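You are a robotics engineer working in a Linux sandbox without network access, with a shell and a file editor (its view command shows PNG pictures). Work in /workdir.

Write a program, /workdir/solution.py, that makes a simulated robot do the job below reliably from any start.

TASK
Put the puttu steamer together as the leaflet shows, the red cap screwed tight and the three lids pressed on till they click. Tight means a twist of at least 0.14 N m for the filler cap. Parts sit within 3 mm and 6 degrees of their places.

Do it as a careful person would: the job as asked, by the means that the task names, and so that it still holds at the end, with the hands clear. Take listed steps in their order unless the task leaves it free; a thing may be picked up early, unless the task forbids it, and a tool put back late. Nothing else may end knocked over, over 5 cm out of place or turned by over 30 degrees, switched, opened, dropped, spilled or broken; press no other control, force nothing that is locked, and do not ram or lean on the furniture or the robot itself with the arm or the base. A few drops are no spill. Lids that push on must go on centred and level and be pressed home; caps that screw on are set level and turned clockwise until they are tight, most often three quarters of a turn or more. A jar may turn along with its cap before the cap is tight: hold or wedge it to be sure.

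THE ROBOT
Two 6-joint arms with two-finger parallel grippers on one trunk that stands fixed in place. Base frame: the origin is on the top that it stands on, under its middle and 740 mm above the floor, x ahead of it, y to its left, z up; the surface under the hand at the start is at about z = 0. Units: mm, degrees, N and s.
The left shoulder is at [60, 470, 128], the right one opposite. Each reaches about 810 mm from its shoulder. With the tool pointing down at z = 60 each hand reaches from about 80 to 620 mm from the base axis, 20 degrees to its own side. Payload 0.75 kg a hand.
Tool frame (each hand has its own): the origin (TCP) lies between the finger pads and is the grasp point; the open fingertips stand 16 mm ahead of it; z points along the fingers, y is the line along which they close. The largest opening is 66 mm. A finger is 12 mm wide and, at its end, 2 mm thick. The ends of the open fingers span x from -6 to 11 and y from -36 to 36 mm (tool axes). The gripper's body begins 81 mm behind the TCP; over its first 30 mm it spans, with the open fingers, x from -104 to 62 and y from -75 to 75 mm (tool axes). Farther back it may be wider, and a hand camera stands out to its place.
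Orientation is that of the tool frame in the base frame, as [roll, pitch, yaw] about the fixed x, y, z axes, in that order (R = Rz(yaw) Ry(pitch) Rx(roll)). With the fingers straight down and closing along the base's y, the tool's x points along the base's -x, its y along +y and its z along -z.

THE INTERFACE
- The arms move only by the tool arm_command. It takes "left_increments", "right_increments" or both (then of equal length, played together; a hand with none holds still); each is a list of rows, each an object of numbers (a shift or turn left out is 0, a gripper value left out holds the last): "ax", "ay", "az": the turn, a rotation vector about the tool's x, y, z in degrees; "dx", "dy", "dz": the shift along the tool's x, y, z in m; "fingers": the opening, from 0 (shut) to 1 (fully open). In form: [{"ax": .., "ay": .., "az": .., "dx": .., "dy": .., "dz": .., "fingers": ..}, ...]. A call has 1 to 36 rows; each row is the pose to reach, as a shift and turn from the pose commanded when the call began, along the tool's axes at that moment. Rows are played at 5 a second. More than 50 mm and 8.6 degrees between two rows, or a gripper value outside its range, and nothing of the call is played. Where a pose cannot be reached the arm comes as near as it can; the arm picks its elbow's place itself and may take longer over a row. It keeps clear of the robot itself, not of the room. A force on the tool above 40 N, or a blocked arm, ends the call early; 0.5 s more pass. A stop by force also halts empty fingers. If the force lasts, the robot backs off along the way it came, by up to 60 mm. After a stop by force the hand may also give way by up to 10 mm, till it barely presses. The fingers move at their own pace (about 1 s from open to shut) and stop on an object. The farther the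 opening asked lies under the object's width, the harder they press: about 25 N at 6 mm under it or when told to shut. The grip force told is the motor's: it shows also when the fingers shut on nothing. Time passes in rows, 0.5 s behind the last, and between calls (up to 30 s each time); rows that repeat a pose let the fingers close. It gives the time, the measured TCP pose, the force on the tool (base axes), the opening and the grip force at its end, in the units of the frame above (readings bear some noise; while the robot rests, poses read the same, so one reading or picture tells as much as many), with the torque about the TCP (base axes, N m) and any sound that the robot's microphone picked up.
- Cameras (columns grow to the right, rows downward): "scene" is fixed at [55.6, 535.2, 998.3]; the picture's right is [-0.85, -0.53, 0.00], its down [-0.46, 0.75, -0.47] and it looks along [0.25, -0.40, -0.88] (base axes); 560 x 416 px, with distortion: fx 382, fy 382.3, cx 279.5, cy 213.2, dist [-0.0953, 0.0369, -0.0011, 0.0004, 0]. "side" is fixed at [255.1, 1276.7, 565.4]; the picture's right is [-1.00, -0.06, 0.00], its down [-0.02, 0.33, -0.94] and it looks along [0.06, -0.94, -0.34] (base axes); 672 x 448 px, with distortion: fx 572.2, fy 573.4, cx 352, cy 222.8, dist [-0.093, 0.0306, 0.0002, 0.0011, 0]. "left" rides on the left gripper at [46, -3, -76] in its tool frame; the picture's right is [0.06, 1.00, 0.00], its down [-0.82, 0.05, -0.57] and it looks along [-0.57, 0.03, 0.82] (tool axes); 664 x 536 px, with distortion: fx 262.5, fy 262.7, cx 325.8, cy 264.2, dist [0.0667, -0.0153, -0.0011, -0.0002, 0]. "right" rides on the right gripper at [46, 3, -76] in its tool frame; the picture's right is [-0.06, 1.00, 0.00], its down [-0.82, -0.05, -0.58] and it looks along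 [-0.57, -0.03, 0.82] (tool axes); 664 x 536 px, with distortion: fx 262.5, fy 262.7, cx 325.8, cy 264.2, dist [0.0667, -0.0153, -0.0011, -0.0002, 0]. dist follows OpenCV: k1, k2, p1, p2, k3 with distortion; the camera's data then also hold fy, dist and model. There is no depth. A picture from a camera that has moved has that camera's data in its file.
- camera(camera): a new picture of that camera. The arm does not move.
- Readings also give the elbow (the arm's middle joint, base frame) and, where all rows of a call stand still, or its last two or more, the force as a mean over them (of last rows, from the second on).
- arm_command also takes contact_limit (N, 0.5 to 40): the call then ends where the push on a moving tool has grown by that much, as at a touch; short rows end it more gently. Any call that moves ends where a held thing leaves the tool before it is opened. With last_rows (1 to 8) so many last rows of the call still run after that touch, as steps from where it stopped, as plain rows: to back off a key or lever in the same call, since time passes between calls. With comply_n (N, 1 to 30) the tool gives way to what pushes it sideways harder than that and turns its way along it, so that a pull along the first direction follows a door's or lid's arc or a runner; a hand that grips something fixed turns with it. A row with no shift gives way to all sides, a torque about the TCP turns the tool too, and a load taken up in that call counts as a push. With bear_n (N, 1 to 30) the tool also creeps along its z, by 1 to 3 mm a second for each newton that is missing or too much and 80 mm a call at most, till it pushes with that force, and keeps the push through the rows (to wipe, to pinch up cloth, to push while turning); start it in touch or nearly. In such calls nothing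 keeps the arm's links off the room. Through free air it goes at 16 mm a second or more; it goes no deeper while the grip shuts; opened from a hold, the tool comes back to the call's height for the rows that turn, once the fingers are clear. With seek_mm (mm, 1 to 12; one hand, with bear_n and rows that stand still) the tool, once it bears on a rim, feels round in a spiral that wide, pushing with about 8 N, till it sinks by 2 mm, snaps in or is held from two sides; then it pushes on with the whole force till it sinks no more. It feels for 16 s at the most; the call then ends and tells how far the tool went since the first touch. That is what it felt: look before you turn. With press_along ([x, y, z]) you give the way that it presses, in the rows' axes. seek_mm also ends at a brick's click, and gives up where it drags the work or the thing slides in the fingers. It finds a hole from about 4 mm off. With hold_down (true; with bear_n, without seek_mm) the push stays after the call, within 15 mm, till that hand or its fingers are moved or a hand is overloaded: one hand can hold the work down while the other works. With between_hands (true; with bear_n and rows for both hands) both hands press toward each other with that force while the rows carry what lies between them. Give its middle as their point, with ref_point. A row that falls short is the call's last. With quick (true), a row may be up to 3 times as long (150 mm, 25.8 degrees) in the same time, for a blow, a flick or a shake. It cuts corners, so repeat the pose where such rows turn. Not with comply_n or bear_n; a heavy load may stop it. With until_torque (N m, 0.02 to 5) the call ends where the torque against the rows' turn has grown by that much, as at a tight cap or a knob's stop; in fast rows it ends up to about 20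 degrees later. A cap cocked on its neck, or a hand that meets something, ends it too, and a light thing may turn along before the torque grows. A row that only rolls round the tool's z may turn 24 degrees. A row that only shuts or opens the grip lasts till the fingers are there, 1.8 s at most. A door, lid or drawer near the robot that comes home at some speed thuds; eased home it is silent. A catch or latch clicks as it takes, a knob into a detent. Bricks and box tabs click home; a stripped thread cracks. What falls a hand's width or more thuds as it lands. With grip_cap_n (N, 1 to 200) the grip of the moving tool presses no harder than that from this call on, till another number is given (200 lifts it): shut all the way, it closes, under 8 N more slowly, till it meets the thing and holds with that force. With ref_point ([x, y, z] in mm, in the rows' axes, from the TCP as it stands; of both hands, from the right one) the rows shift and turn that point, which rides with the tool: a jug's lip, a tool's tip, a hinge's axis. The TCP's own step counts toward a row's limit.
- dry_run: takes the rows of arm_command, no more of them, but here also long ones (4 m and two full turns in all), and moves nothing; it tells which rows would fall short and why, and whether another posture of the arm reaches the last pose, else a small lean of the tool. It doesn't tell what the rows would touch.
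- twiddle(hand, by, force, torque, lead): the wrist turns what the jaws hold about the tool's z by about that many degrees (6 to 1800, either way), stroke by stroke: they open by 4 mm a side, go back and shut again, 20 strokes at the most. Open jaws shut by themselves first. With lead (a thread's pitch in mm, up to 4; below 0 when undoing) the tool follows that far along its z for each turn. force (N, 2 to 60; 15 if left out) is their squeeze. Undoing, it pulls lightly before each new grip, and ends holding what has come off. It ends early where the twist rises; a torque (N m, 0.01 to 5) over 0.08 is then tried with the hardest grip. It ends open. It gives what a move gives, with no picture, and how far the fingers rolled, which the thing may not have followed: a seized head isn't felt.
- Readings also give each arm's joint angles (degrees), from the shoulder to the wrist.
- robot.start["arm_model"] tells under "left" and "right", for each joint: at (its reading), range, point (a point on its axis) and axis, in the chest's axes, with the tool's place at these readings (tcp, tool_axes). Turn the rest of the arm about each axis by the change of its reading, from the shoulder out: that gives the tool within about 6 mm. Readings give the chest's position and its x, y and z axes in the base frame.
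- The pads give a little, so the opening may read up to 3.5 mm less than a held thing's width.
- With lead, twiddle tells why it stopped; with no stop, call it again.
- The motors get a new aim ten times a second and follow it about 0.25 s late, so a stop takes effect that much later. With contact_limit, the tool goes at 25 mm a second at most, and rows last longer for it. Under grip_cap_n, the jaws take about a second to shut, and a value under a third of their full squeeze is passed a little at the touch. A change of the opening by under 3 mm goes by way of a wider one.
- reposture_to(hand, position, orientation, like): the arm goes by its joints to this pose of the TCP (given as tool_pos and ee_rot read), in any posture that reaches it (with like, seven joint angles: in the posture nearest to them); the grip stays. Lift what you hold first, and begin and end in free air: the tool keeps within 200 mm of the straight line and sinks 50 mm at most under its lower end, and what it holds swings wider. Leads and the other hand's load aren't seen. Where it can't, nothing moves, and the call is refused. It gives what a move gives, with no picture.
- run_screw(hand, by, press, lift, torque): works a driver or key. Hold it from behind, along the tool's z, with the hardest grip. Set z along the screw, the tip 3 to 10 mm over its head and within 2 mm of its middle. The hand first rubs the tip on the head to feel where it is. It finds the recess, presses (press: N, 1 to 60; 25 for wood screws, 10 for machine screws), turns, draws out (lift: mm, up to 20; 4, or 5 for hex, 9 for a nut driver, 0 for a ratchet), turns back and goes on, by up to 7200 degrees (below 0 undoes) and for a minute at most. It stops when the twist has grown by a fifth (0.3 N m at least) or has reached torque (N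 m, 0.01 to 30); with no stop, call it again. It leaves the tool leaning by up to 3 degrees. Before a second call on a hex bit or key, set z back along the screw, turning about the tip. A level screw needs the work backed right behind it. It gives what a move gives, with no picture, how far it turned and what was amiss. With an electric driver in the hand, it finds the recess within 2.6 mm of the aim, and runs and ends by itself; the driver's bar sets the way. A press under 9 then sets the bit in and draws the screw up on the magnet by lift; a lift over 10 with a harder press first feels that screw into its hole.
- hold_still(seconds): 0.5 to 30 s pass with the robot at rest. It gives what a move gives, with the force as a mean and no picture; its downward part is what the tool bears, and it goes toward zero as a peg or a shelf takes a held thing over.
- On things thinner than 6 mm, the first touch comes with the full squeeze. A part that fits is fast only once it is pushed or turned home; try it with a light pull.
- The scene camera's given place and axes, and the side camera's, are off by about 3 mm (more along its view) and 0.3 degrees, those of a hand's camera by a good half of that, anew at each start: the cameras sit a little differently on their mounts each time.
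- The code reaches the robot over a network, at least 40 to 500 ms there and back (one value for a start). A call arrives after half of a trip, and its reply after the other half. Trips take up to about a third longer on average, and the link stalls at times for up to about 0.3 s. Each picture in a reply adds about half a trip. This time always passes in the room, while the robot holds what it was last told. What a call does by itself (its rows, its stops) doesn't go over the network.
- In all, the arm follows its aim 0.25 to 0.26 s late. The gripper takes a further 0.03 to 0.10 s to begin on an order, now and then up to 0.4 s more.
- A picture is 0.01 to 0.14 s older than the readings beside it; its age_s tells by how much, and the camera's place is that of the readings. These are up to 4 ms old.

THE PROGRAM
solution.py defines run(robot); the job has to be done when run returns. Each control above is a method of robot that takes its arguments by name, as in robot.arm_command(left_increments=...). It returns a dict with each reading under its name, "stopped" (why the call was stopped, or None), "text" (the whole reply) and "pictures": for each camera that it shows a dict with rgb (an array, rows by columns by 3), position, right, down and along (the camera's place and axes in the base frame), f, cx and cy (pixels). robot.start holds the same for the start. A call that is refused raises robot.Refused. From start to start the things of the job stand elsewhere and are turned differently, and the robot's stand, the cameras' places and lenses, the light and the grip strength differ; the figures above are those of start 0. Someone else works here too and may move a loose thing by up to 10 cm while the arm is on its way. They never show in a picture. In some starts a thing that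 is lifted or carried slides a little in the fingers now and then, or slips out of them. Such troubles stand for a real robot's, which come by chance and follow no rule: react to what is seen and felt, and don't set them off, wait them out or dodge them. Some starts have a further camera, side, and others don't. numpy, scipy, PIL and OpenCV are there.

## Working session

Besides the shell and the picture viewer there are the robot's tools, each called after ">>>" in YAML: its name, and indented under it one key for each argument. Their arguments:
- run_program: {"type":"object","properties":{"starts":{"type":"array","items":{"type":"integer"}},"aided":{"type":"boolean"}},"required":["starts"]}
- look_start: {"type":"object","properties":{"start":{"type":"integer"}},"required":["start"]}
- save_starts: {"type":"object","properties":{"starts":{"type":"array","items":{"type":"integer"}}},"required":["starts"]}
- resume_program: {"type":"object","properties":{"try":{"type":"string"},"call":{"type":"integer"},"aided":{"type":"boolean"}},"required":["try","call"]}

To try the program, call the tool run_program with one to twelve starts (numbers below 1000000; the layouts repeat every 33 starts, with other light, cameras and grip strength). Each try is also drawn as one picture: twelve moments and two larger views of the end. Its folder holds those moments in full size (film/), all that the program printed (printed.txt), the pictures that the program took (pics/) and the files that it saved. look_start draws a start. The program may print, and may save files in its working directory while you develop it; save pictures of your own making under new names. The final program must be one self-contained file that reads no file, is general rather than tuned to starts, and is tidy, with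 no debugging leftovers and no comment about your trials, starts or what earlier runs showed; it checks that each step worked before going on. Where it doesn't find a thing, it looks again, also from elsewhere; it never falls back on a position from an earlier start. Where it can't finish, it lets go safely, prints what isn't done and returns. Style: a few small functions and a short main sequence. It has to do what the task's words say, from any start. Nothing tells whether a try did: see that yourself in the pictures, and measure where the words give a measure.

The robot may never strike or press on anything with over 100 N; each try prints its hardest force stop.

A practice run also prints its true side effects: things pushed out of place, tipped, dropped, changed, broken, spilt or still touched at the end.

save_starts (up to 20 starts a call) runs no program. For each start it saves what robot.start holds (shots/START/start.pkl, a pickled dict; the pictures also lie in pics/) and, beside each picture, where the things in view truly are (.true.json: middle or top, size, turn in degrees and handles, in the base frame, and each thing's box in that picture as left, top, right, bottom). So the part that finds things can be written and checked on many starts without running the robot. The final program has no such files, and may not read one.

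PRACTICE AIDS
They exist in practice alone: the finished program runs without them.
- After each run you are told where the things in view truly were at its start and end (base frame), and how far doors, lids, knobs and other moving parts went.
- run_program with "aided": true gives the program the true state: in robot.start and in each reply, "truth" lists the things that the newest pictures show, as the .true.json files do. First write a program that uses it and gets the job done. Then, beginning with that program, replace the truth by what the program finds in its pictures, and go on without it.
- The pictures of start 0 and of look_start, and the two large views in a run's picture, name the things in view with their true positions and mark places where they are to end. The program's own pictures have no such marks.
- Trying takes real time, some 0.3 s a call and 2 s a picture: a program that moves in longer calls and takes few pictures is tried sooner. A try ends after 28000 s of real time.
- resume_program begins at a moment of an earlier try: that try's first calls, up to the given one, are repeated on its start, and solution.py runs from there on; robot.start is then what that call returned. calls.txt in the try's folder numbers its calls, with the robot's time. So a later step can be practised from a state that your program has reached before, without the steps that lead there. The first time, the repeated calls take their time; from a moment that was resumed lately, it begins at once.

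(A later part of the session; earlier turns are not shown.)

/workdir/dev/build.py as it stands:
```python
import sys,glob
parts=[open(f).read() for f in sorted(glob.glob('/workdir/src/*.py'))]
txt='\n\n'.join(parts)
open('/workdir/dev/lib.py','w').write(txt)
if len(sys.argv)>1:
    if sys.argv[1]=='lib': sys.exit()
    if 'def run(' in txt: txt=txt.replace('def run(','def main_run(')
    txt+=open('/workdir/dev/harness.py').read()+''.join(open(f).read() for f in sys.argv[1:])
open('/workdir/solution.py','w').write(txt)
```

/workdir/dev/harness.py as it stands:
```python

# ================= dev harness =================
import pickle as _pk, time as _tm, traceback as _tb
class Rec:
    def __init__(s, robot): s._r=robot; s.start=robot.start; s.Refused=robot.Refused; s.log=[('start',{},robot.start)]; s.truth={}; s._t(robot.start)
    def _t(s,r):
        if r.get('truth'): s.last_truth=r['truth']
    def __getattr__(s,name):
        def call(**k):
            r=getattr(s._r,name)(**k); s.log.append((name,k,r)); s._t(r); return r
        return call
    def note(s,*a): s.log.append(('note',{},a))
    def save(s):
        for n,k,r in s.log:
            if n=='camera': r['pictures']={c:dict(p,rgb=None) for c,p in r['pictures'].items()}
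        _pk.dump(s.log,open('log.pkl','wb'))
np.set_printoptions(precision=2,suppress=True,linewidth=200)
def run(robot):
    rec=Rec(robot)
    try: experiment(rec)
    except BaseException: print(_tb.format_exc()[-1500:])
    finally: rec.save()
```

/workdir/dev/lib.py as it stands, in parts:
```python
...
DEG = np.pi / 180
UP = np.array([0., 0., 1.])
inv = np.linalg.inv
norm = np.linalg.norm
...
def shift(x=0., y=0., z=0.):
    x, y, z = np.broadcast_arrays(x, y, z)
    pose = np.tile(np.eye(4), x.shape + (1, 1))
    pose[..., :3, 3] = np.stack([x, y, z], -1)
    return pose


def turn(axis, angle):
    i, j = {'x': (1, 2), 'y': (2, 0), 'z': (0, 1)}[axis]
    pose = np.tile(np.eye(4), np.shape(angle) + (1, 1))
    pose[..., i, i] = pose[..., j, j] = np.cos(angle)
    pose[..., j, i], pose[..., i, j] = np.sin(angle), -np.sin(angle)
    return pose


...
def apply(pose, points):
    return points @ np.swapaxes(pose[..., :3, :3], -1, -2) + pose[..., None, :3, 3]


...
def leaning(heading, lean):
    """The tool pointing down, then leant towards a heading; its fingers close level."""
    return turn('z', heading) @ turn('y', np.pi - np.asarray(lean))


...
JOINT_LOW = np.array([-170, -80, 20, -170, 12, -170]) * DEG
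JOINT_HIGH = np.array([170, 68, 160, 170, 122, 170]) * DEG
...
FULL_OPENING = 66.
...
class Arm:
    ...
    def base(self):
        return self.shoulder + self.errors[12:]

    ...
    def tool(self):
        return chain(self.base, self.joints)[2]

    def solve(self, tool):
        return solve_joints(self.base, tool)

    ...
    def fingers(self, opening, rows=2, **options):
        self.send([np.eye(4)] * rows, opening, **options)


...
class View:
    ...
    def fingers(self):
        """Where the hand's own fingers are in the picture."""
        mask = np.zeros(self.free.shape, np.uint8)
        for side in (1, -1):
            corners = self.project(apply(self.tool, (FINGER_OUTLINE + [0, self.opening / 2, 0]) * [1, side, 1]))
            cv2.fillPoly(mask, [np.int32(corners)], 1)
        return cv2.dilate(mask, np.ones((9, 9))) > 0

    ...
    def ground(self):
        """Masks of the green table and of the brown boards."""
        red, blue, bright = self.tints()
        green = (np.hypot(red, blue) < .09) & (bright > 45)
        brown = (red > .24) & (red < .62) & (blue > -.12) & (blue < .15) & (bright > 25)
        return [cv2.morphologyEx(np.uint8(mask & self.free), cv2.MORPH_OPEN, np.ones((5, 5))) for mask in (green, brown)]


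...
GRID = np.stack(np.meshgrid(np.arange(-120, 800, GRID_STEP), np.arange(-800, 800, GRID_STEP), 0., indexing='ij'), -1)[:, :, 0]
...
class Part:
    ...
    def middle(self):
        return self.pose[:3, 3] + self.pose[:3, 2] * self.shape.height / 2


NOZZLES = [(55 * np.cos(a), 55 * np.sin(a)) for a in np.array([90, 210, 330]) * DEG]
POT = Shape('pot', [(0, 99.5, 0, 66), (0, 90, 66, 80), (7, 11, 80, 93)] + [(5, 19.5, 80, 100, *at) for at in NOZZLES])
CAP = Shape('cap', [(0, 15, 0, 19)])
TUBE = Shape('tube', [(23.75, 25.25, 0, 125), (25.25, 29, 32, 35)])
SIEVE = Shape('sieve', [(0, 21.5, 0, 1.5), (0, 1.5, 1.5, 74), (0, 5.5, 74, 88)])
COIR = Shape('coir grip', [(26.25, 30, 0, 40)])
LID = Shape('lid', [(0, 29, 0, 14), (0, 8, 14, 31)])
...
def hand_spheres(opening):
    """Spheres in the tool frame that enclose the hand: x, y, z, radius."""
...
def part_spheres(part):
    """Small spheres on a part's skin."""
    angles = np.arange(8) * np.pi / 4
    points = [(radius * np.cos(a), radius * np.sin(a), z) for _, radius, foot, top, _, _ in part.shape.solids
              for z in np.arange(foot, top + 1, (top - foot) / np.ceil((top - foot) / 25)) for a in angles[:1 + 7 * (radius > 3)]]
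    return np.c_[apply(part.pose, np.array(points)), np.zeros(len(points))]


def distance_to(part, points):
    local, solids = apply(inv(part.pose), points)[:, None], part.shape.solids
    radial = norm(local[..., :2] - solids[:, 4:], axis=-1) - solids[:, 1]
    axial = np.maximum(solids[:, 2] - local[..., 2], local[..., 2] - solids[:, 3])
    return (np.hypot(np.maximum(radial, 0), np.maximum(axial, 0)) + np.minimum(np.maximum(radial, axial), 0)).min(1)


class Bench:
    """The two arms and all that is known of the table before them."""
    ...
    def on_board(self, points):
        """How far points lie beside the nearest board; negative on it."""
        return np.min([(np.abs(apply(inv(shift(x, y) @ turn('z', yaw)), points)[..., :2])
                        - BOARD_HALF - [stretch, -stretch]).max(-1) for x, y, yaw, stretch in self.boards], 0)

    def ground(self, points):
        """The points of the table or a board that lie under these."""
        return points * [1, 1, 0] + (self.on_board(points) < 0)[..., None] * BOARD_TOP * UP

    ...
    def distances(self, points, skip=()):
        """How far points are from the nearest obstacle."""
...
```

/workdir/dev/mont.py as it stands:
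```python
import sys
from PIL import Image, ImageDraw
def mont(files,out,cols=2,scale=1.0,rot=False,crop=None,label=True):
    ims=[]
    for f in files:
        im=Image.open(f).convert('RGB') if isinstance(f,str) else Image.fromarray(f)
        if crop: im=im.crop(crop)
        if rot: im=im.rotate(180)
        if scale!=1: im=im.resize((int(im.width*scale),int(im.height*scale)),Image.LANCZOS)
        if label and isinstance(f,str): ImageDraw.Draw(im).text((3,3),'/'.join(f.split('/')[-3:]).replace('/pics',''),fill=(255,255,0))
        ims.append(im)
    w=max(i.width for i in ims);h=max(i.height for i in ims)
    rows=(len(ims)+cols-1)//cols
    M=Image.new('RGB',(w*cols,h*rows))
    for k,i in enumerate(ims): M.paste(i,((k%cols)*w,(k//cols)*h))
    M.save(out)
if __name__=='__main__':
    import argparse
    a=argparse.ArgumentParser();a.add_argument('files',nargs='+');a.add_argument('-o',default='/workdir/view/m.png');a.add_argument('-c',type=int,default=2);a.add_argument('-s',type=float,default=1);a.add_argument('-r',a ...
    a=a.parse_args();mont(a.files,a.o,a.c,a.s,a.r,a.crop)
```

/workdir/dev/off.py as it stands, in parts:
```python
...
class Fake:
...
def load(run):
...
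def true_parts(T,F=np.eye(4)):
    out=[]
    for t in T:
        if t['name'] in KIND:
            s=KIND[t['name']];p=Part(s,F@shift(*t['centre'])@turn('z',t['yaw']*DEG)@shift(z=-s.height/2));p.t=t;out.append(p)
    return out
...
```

```bash
cd /workdir; python3 dev/mont.py runs/004_start0/pics/0{02,04,06,09,11,14}_right.png -c 3 -s 0.9 -o view/a.png; python3 dev/mont.py runs/004_start0/pics/0{16,19}_right.png runs/004_start0/pics/0{22,24,28}_left.png -c 3 -s 0.9 -o view/b.png; cat shots/0/pics/000_scene.true.json | head -c 3000
```

```text
{"time_s": 0.0, "things": [{"name": "puttu steamer", "centre": [324.0, -46.0, 50.0], "size": [260.0, 199.0, 100.0], "yaw": 162.0, "tilt": 0, "foot_top_z": [0.0, 100.0], "box": [286, 142, 339, 209]}, {"name": "puttu tube", "centre": [377.0, 431.0, 63.0], "size": [58.0, 58.0, 125.0], "yaw": 50.0, "tilt": 0, "foot_top_z": [0.0, 125.0], "box": [173, 280, 205, 314]}, {"name": "stemmed sieve", "centre": [294.0, -336.0, 56.0], "size": [43.0, 43.0, 88.0], "yaw": -153.0, "tilt": 0, "foot_top_z": [12.0, 100.0], "box": [349, 103, 362, 128]}, {"name": "coir grip", "centre": [232.0, 405.0, 28.0], "size": [60.0, 60.0, 40.0], "yaw": -43.0, "tilt": 17, "foot_top_z": [-2.0, 58.0], "box": [232, 311, 258, 337]}, {"name": "puttu tube", "centre": [438.0, 142.0, 75.0], "size": [58.0, 58.0, 125.0], "yaw": -165.0, "tilt": 0, "foot_top_z": [12.0, 137.0], "box": [224, 179, 246, 218]}, {"name": "stemmed sieve", "centre": [303.0, -527.0, 44.0], "size": [43.0, 43.0, 88.0], "yaw": -105.0, "tilt": 0, "foot_top_z": [0.0, 88.0], "box": [369, 70, 383, 94]}, {"name": "coir grip", "centre": [365.0, 255.0, 32.0], "size": [60.0, 60.0, 40.0], "yaw": -70.0, "tilt": 0, "foot_top_z": [12.0, 52.0], "box": [223, 237, 246, 263]}, {"name": "puttu tube", "centre": [675.0, 263.0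, 28.0], "size": [58.0, 58.0, 125.0], "yaw": -92.0, "tilt": 92, "foot_top_z": [-15.0, 71.0], "box": [127, 182, 169, 218]}, {"name": "stemmed sieve", "centre": [406.0, -262.0, 56.0], "size": [43.0, 43.0, 88.0], "yaw": 156.0, "tilt": 0, "foot_top_z": [12.0, 100.0], "box": [311, 104, 321, 128]}, {"name": "coir grip", "centre": [196.0, 164.0, 27.0], "size": [60.0, 60.0, 40.0], "yaw": 34.0, "tilt": 15, "foot_top_z": [-3.0, 57.0], "box": [298, 242, 319, 265]}, {"name": "filler cap", "centre": [220.0, -373.0, 22.0], "size": [30.0, 30.0, 19.0], "yaw": 179.0, "tilt": 0, "foot_top_z": [12.0, 31.0], "box": [374, 118, 385, 129]}, {"name": "vented lid", "centre": [307.0, -453.0, 28.0], "size": [58.0, 58.0, 31.0], "yaw": -95.0, "tilt": 0, "foot_top_z": [12.0, 43.0], "box": [358, 91, 375, 106]}, {"name": "vented lid", "centre": [552.0, -344.0, 16.0], "size": [58.0, 58.0, 31.0], "yaw": -149.0, "tilt": 0, "foot_top_z": [0.0, 31.0], "box": [281, 85, 296, 100]}, {"name": "vented lid", "centre": [408.0, -527.0, 22.0], "size": [58.0, 58.0, 31.0], "yaw": 39.0, "tilt": 13, "foot_top_z": [-3.0, 46.0], "box": [341, 70, 358, 82]}, {"name": "tube board", "centre": [372.0, 255.0, 6.0], "size": [290.0, 310.0, 12.0], "yaw": -90.0, "tilt": 0, "foot_top_z": [0.0, 12.0], "box": [158, 189, 308, 327]}, {"name": "steamer leaflet", "centre": [647.0, -62.0, 133.0], "size": [420.0, 193.0, 265.0], "yaw": -89.0, "tilt": 0, "foot_top_z": [0.0, 265.0], "box": [142, 24, 279, 195]}]}
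```

View /workdir/view/a.png

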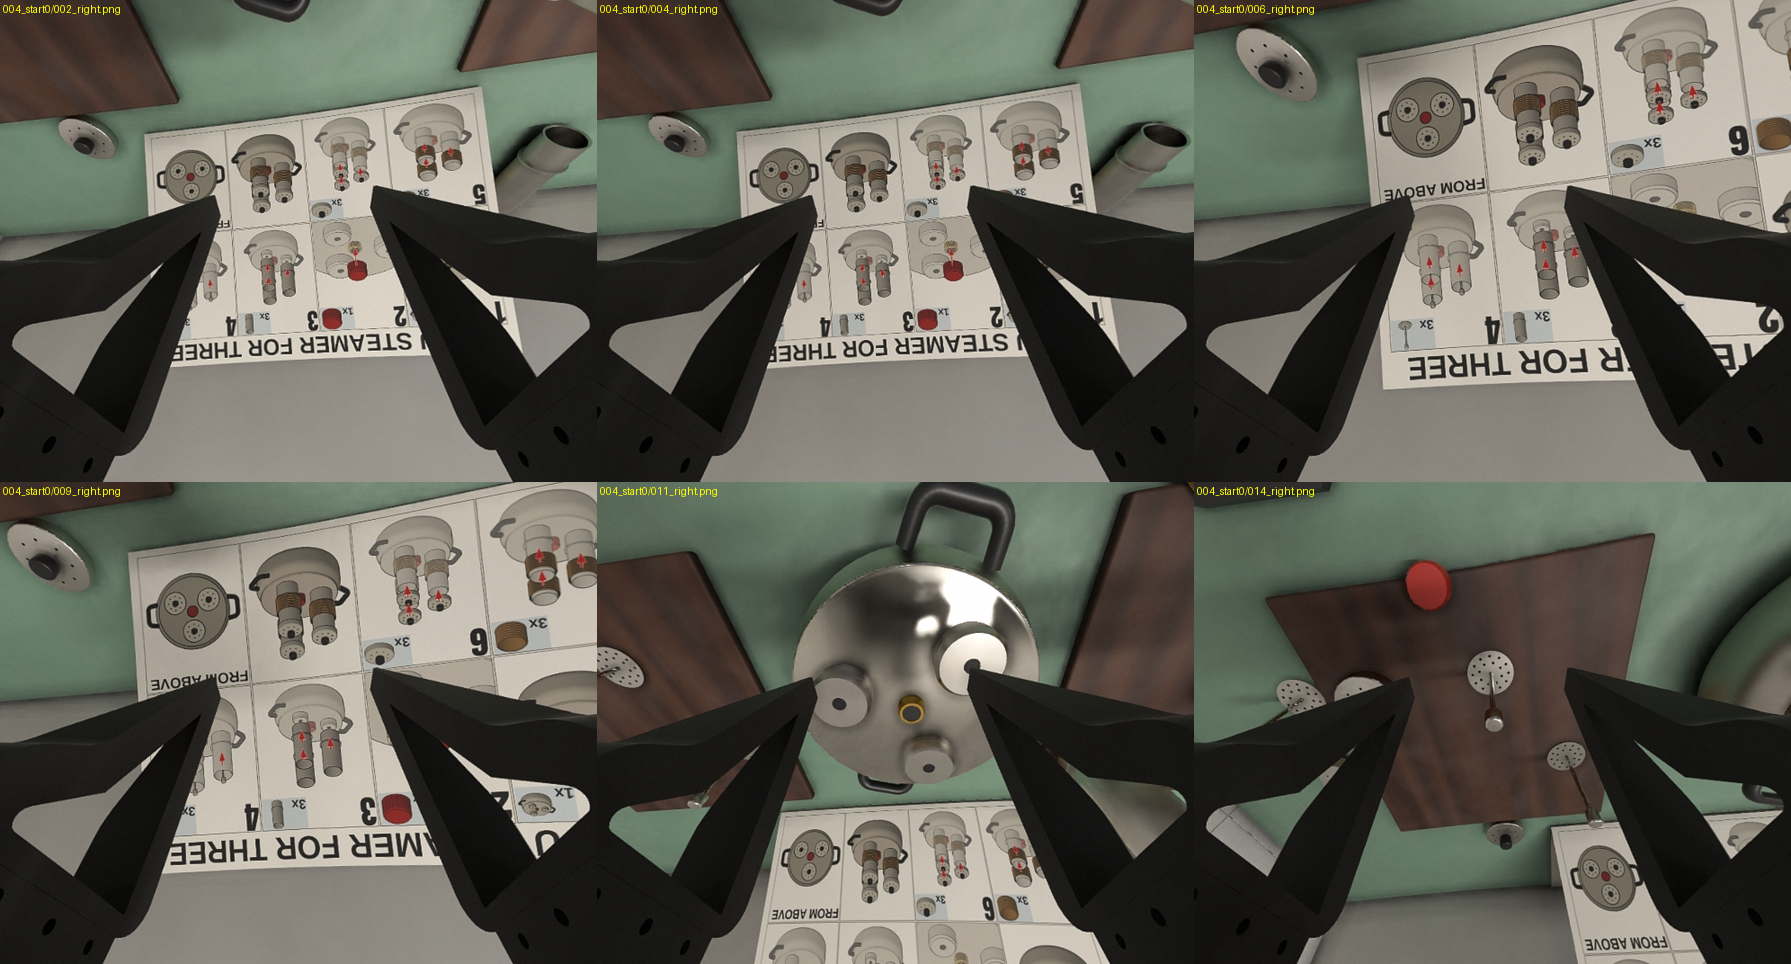

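View /workdir/view/b.png

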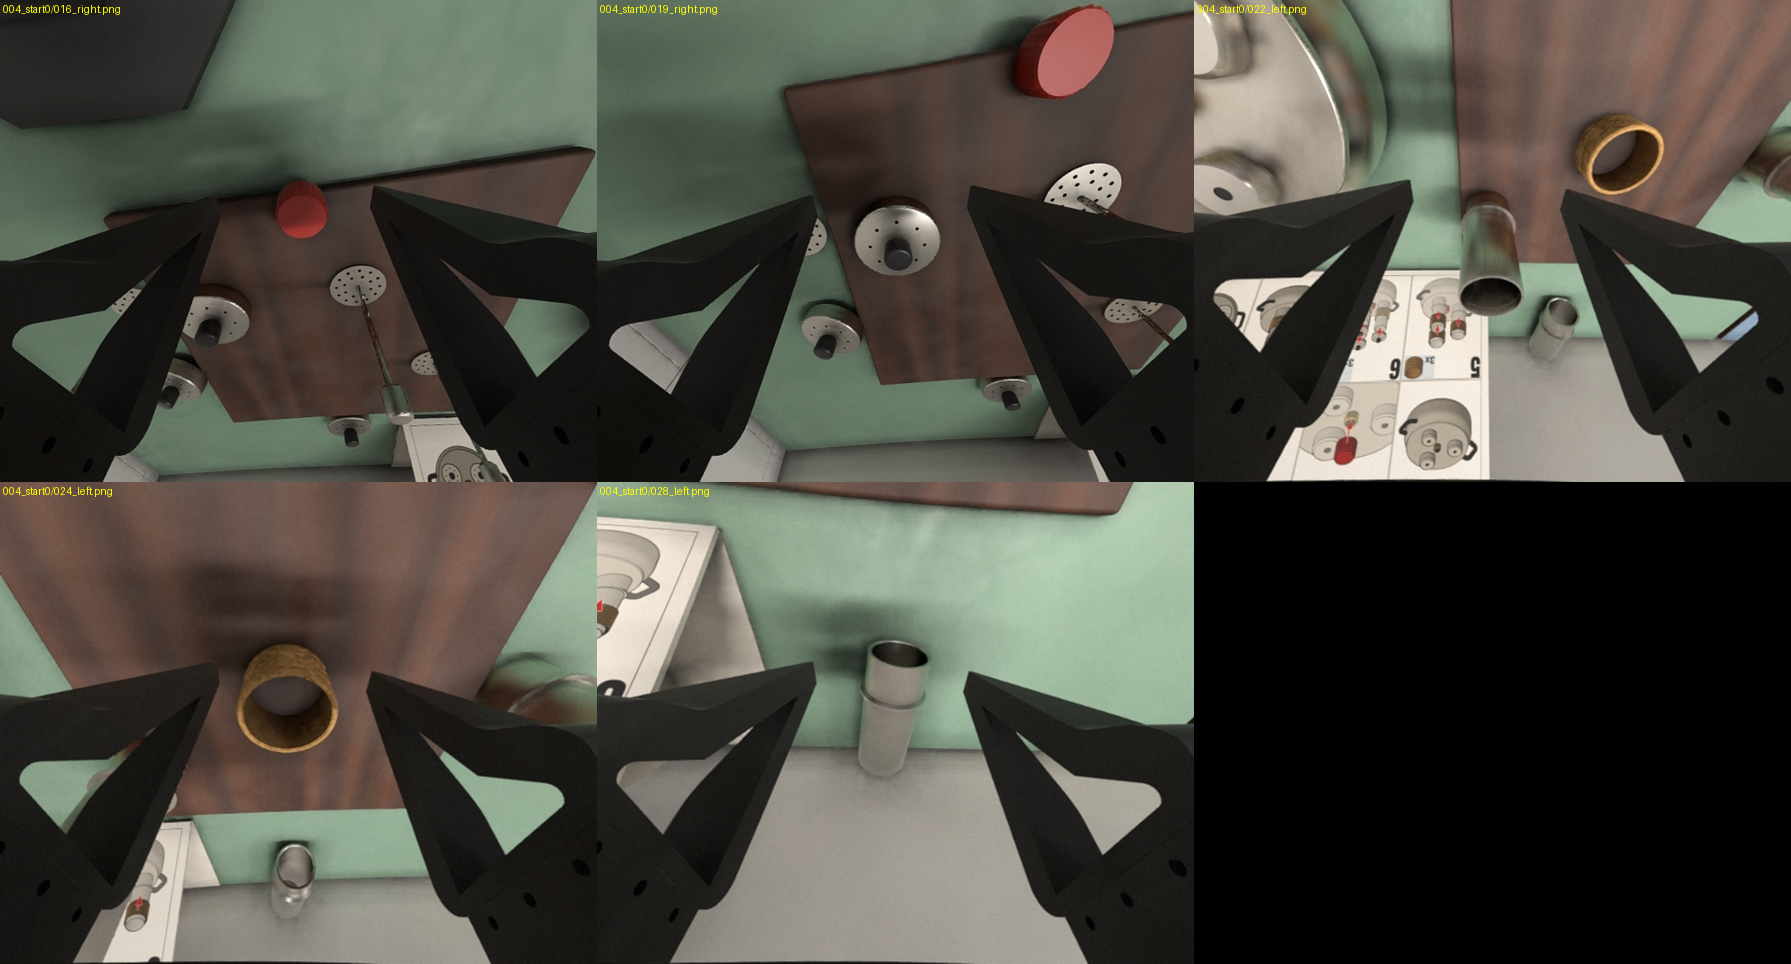

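```bash
cd /workdir; python3 - <<'E'
import json,glob,numpy as np
seen=set()
for s in range(33):
    T={}
    for c in ['scene','side','left','right']:
        try: d=json.load(open(f'shots/{s}/pics/000_{c}.true.json'))
        except: continue
        for t in d['things']: T[(t['name'],tuple(t['centre']))]=t
    T=list(T.values())
    p=[t for t in T if t['name']=='puttu steamer']
    c=p[0]['centre'] if p else [0,0,0]
    ly=[(t['name'].split()[-1],int(t['centre'][0]),int(t['centre'][1]),int(t['yaw']),t['tilt']) for t in T if t['tilt']>40]
    ti=[t['name'].split()[-1][0]+str(t['tilt']) for t in T if 3<t['tilt']<=40]
    print(s,len([t for t in T if 'board' not in t['name'] and 'leaf' not in t['name']]),c[:2],'L%.0f R%.0f'%(np.hypot(c[0]-60,c[1]-470),np.hypot(c[0]-60,c[1]+470)),ly,' '.join(ti))
E
```

```text
0 14 [324.0, -46.0] L580 R499 [('tube', 675, 263, -92, 92)] g17 g15 l13
1 13 [367.0, -94.0] L642 R485 [] 
2 14 [397.0, 52.0] L537 R621 [('tube', 141, 69, -33, 92), ('sieve', 610, -264, 97, 100)] l17
3 14 [322.0, -45.0] L578 R499 [('tube', 438, 543, -58, 92), ('tube', 37, 249, 84, 92)] g20 g16 l21
4 14 [355.0, -29.0] L580 R531 [('sieve', 593, -361, 99, 100)] l16
5 14 [375.0, -41.0] L600 R532 [('tube', 73, 275, 89, 92)] l14
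6 14 [321.0, -30.0] L564 R512 [('tube', 18, 277, -170, 92)] l13 l13
7 14 [383.0, -46.0] L609 R533 [] g16 l14
8 14 [372.0, 5.0] L560 R568 [] l22
9 14 [315.0, -88.0] L614 R459 [] g21 l19
10 14 [312.0, 7.0] L527 R539 [] g16
11 14 [317.0, -96.0] L622 R454 [('tube', 611, 192, -31, 92)] g15
12 14 [400.0, -76.0] L643 R520 [('tube', 668, 247, -97, 92)] l19
13 14 [372.0, 55.0] L519 R611 [('sieve', 591, -285, -91, 100)] g14 l13
14 14 [344.0, 55.0] L503 R597 [('tube', 552, 653, -5, 93), ('tube', 94, 335, -88, 92)] g21
15 14 [268.0, 85.0] L438 R593 [('sieve', 138, -346, 86, 100), ('sieve', 613, -235, -83, 100)] 
16 14 [372.0, 5.0] L560 R568 [('tube', 68, 263, -120, 92)] g15 l14
17 14 [421.0, 48.0] L555 R631 [('sieve', 602, -329, -139, 100), ('sieve', 136, -172, 85, 100), ('tube', 53, 112, -32, 92), ('sieve', 612, -231, -138, 100)] 
18 14 [343.0, -89.0] L627 R475 [('tube', 409, 477, -180, 92), ('sieve', 212, -192, -10, 101)] g16
19 14 [372.0, -45.0] L602 R527 [] g15 l16
20 14 [372.0, 5.0] L560 R568 [('tube', 58, 282, -98, 92)] l14
21 14 [352.0, -35.0] L583 R524 [] g14 l15
22 14 [238.0, 49.0] L457 R549 [('tube', 90, 241, 95, 92)] l15 l22
23 14 [322.0, 5.0] L534 R542 [] g18 g13 l22
24 14 [322.0, 55.0] L491 R587 [('tube', 624, 364, -100, 92), ('sieve', 83, -254, 84, 100), ('sieve', 236, -461, -45, 100)] 
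25 14 [369.0, -33.0] L590 R535 [('tube', 652, 383, -86, 92), ('sieve', 572, -558, 36, 100), ('sieve', 599, -358, 103, 100)] g21 g16 l21
26 14 [364.0, 13.0] L549 R571 [] g18 l15 l16 l22
27 14 [400.0, 50.0] L540 R621 [('tube', 335, 646, 180, 93), ('tube', 659, 406, 90, 92)] l16 l18
28 14 [409.0, -41.0] L619 R553 [] g22
29 14 [372.0, 55.0] L519 R611 [('tube', 650, 364, -86, 92), ('sieve', 380, -472, 137, 100)] l12
30 14 [375.0, -92.0] L644 R492 [('tube', 634, 286, 82, 92)] 
31 14 [370.0, -45.0] L601 R526 [('tube', 81, 180, 87, 92), ('sieve', 515, -561, 0, 100)] g21 l22
32 14 [303.0, -94.0] L614 R448 [] g18
```

```bash
cd /workdir; cat > src/e_plan.py <<'E'
# ---------------------------------------------------------------- choosing grips

@dataclass
class Handling:
    """How a kind of part is held and fitted. Heights are those of its foot, in the frame of what it goes onto."""
    holds: tuple        # height on its axis, its width there, how far ahead of the TCP that lies, least and greatest lean
    entry: float        # where it first touches
    seat: float         # where it belongs
    drops: tuple        # heights above its seat from which it may be let go
    lying: tuple = ()   # height of its middle and its tilt when it lies on its side


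HANDLING = {CAP: Handling(((12, 30, 8, 0, 30),), 93, 82, (0,)),
            TUBE: Handling(((100, 50.5, 4, 0, 60), (80, 50.5, 4, 0, 70), (62, 50.5, 4, 40, 130)), 100, 81, (0,), (28, 92 * DEG)),
            SIEVE: Handling(((81, 11, 9, 0, 50), (42, 3, 10, 50, 140)), 125, 19, (10, 20, 30, 40, 50), (13, 100 * DEG)),
            COIR: Handling(((24, 60, 6, 0, 60),), 125, 35, (0, 15, 30, 45, 60, 70)),
            LID: Handling(((24, 16, 10, 0, 60),), 125, 112, (0,))}
SPINS = turn('z', np.arange(0, 360, 10) * DEG)
PAD_MIDDLE = 2.5
HOVER, LIFT = 20., 45.
ROOM_TO_TAKE, ROOM_TO_LEAVE = 22., 8.
EXTRA_MOVE = 3.


@dataclass(eq=False)
class Grip:
    """A way to hold a part: the tool's pose in the part's frame, and the part's width between the fingers."""
    shape: Shape
    tool: np.ndarray
    width: float

    @property
    def lean(self):
        return np.arctan2(-self.tool[2, 0], -self.tool[2, 2])

    @cached_property
    def standoff(self):
        """How far the hand draws back to be clear of the part."""
        return 45 - part_spheres(Part(self.shape, inv(self.tool)))[:, 2].min()

    def opening(self, room):
        return min(self.width + room, FULL_OPENING)


@dataclass(eq=False)
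class Seat:
    """Where a part belongs: on a base, over a point of it."""
    shape: Shape
    base: Part
    at: tuple = (0, 0)
    part: Part = None

    def pose(self, height):
        return self.base.pose @ shift(*self.at, height)


def grips(shape):
    return [Grip(shape, shift(z=height) @ leaning(0, side * lean * DEG) @ shift(-PAD_MIDDLE, 0, -reach), width)
            for height, width, reach, least, most in HANDLING[shape].holds
            for lean in range(least, most + 1, 10) for side in (1, -1) if lean or side > 0]


def strain(bench, arm, grip, poses, rise, room, skip=()):
    """How awkward it is to take or leave a part at poses, with a way up by rise; infinite where it cannot be done."""
    tools, wide = poses @ grip.tool, grip.opening(room)
    steps = [(tools, wide), (tools @ shift(z=-grip.standoff / 2), wide), (tools @ shift(z=-grip.standoff), wide),
             (shift(z=rise / 2) @ tools, grip.width), (shift(z=rise) @ tools, grip.width)]
    postures = [arm.solve(tools) for tools, _ in steps]
    cost = (1 + tools[..., 2, 2]) * 2
    for q in postures:
        slack = np.minimum(q - JOINT_LOW, JOINT_HIGH - q) / (np.array([20, 12, 30, 40, 25, 25]) * DEG)
        awkward = (np.maximum(1 - slack, 0) ** 2).sum(-1) * 2 + (q[..., 3] / 1.5) ** 2 + (q[..., 5] / 4) ** 2
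        cost += np.where((slack > .25).all(-1) & (np.abs(q - postures[0]) < 1).all(-1), awkward, np.inf) / len(steps)
    for q, (_, opening) in zip(postures, steps):
        possible = np.isfinite(cost)
        if possible.any():
            gaps = bench.gaps(arm, q[possible], hand_spheres(opening), skip)
            tight = np.maximum(1 - gaps / 14, 0) ** 2
            cost[possible] += np.where((gaps > 1).all(-1), tight[:, :56].mean(-1) * 3 + tight[:, 56:].max(-1) * 2, np.inf)
    return cost


def taking(bench, arm, grip, part, poses):
    """The strain of taking the part from poses on the table, or of setting it down there, for each spin."""
    return strain(bench, arm, grip, poses[..., None, :, :] @ SPINS, LIFT, ROOM_TO_TAKE, [part])


def fitting(bench, arm, grip, seat, skip=()):
    """The strain of fitting a part into its seat, for each height of letting go and each spin."""
    handling = HANDLING[seat.shape]
    drops = np.array(handling.drops)[:, None]
    poses, rise = seat.pose(handling.seat + drops) @ SPINS, handling.entry + HOVER - handling.seat - drops
    slant = (grip.lean / (.25 if seat.shape is CAP else .6)) ** 2 * (1 if grip.lean > 0 else 3)
    return strain(bench, arm, grip, poses, rise, ROOM_TO_LEAVE, skip) + (drops / 40) ** 2 + slant


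def resting_places(bench, part):
    """Poses at free, flat spots where the part could be set down for another grip."""
    handling, shape = HANDLING[part.shape], part.shape
    lies = handling.lying and part.pose[2, 2] < .5
    spots = bench.ground(GRID[80:210:7, 100:434:7].reshape(-1, 3))
    room = bench.distances(spots + 90 * UP, [part])
    for other in bench.parts:
        if other is not part:
            room = np.minimum(room, distance_to(other, spots + 15 * UP))
    room = np.where(np.abs(bench.on_board(spots)) > shape.radius + 12, room, 0)
    wish = np.minimum(room, 85) - np.abs(spots[:, 1]) / 15 - np.abs(spots[:, 0] - 280) / 15
    poses = []
    for _ in range(8):
        best = np.where(room > shape.radius + 22, wish, -np.inf).argmax()
        if room[best] <= shape.radius + 22:
            break
        poses.append(shift(*spots[best]))
        for yaw in np.arange(0, 360, 30) * DEG if lies else ():
            pose = shift(*spots[best] + handling.lying[0] * UP) @ turn('z', yaw) @ turn('y', handling.lying[1]) @ shift(z=-shape.height / 2)
            axis = apply(pose, np.outer([0, .5, 1], UP * shape.height))
            flat = bench.on_board(axis) * np.sign(bench.on_board(spots[best])) > 12
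            if flat.all() and (bench.distances(axis * [1, 1, 0] + 50 * UP, [part]) > 35).all():
                poses.append(pose)
        room[norm(spots - spots[best], axis=1) < 80] = 0
    return np.array(poses).reshape(-1, 4, 4)


def plan(bench, part, seat, staged):
    """The easiest way of a part to a seat: its cost, the first arm and grip, and where that grip sets it down, if not there."""
    options = list(itertools.product(bench.arms, grips(part.shape)))
    take = np.array([taking(bench, arm, grip, part, part.pose).min() for arm, grip in options])
    finish = np.array([fitting(bench, arm, grip, seat, [part]).min() for arm, grip in options])
    ways = [(cost, *option, None) for cost, option in zip(take + finish, options)]
    if staged:
        rests = resting_places(bench, part)
        rest = np.array([taking(bench, arm, grip, part, rests).min(-1) for arm, grip in options])
        onward = (rest + finish[:, None]).min(0) + EXTRA_MOVE
        onward = np.minimum(onward, (rest + (rest + onward).min(1, initial=np.inf)[:, None]).min(0) + EXTRA_MOVE)
        ways += [(take[i] + rest[i, k] + onward[k], *options[i], rests[k]) for i, k in np.ndindex(rest.shape)]
    return min(ways, key=lambda way: way[0])
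E
python3 dev/build.py lib; cat > dev/t_plan.py <<'E'
from off import *
import json,glob
def truth_bench(s):
    st=pickle.load(open(f'/workdir/shots/{s}/start.pkl','rb'));b=Bench(Fake(st));T={}
    for f in glob.glob(f'/workdir/shots/{s}/pics/000_*.true.json'):
        for t in json.load(open(f))['things']: T[(t['name'],tuple(t['centre']))]=t
    T=list(T.values())
    B=[t for t in T if 'board' in t['name']]
    b.boards=[(*t['centre'][:2],t['yaw']*DEG,-5) for t in B]
    if len(B)==1: b.boards.append((B[0]['centre'][0],B[0]['centre'][1]-600*np.sign(B[0]['centre'][1]),-90*DEG,-5))
    lf=[t for t in T if 'leaf' in t['name']]
    c=lf[0]['centre'] if lf else [b.boards[0][0]+275,np.mean([x[1] for x in b.boards])]
    b.leaflet=(c[0]-100,c[1],218);b.far=c[0]+98;b.right=min(x[1] for x in b.boards)-355;b.near=-50;b.left=750
    b.parts=true_parts(T)
    for p in b.parts:
        if p.t['tilt']>40:
            m=p.middle;bd=min(b.boards,key=lambda x:np.hypot(x[0]-m[0],x[1]-m[1]));d=m[:2]-bd[:2]
            yaw=(0 if d[0]>0 else np.pi) if abs(d[0])>abs(d[1]) else np.sign(d[1])*np.pi/2
            p.pose=shift(*m)@turn('z',yaw)@turn('y',p.t['tilt']*DEG)@shift(z=-p.shape.height/2)
        elif p.t['tilt']>3:
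            m=p.middle;bd=min(b.boards,key=lambda x:np.hypot(x[0]-m[0],x[1]-m[1]));d=m[:2]-bd[:2]
            yaw=(0 if d[0]>0 else np.pi) if abs(d[0])>abs(d[1]) else np.sign(d[1])*np.pi/2
            p.pose=shift(*m)@turn('z',yaw)@turn('y',p.t['tilt']*DEG)@shift(z=-p.shape.height/2)
    return b
def simulate(s):
    b=truth_bench(s);pot=[p for p in b.parts if p.shape is POT][0];out=[];tubes=[];t0=time.time()
    for shape in (CAP,TUBE,SIEVE,COIR,LID):
        seats=[Seat(CAP,pot)] if shape is CAP else [Seat(TUBE,pot,n) for n in NOZZLES] if shape is TUBE else [Seat(shape,t) for t in tubes]
        loose=[p for p in b.parts if p.shape is shape];side=b.arms[0 if shape in(TUBE,COIR) else 1]
        line=shape.name[:4]+':'
        for seat in sorted(seats,key=lambda s:-norm(s.pose(0)[:3,3]-side.base)):
            for hop in range(4):
                if not loose: break
                ways=[(plan(b,p,seat,False),p) for p in loose]
                if min(w[0][0] for w in ways)>7: ways=[(plan(b,p,seat,True),p) for p in loose]
                (c,arm,g,rest),p=min(ways,key=lambda w:w[0][0])
                line+=' %s%d/%d(%.1f)'%(arm.side[0].upper(),round(g.lean/DEG),round(apply(g.tool,np.array([[2.5,0,6]]))[0,2]),c)
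                if not np.isfinite(c): line+='FAIL%s'%p.middle.round();rest=None
                if rest is None:
                    f=fitting(b,arm,g,seat,[p]);d=HANDLING[shape].drops[f.min(1).argmin()]
                    if d: line+='d%d'%d
                    p.pose=seat.pose(HANDLING[shape].seat);loose.remove(p);line+=';'
                    if shape is TUBE: tubes.append(p)
                    break
                p.pose=rest;line+='>%s'%('lie' if rest[2,2]<.5 else 'up')
        out.append(line)
    print(s,'%.0fs'%(time.time()-t0),' | '.join(out),flush=True)
if __name__=='__main__':
    for s in sys.argv[1:]: simulate(int(s))
E
cd dev; export OMP_NUM_THREADS=1; (python3 t_plan.py 0 2 12 > /tmp/p1.txt 2>&1 &); timeout 550 python3 t_plan.py 1 3 17; sleep 5; cat /tmp/p1.txt
```

```text
1 16s cap: R0/14(0.6); | tube: R40/60(2.5); L40/78(2.7); L20/78(0.6); | siev: R20/84(1.8)d40; R20/84(1.8)d40; | coir: R10/24(0.8)d15; R40/24(3.1); L30/24(2.2); | lid: R10/28(0.4); R10/28(0.4); R0/28(0.9);
3 20s cap: R0/14(1.0); | tube: L30/98(1.3); L50/99(3.7); L50/99(3.9); | siev: R20/84(1.8)d40; R20/84(1.8)d40; R10/84(1.8)d40; | coir: R0/24(0.7)d15; R10/24(1.1)d15; L20/24(2.0)d15; | lid: R10/28(0.7); R10/28(0.6); R0/28(0.5);
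17 85s cap: R20/14(2.8); | tube: L20/78(0.7); L20/78(0.6); L50/99(4.2); | siev: R-50/45(8.8)>up L40/83(3.4)d40; R110/41(10.2)>lie R60/44(6.9)>up L20/84(1.7)d40; R110/41(11.3)>lie R60/44(7.8)>up L30/84(2.5)d40; | coir: L30/24(3.1)d45; L20/24(1.8)d30; L10/24(1.2)d15; | lid: R50/27(4.3); R40/27(3.2); R30/27(2.0);
0 29s cap: R0/14(0.9); | tube: L30/78(1.3); L20/78(0.8); L120/63(7.3)>lie L40/60(3.5); | siev: R30/84(2.4)d40; R20/84(1.8)d40; R10/84(1.3)d40; | coir: R20/24(1.4)d15; L30/24(2.9)d30; L10/24(0.9)d15; | lid: R20/28(0.7); R10/28(0.4); R0/28(0.3);
2 35s cap: L0/14(0.7); | tube: L20/78(0.6); L20/98(0.7); R50/99(5.0); | siev: R50/83(5.2)d40; R50/83(5.2)d40; R110/41(11.0)>lie R60/44(7.7)>up L30/84(2.4)d40; | coir: L20/24(1.7)d30; L20/24(1.8)d30; L0/24(0.9)d15; | lid: L20/28(1.2); L30/27(1.5); R20/28(1.0);
12 30s cap: R0/14(0.4); | tube: R30/78(1.5); L40/60(2.8); L120/63(7.7)>lie L50/99(3.8); | siev: R30/84(2.4)d40; R30/84(2.8)d40; R10/84(1.4)d40; | coir: R20/24(1.2)d15; R50/24(5.3)d15; L30/24(2.1); | lid: R20/28(0.7); R20/28(1.1); R0/28(0.7);
```

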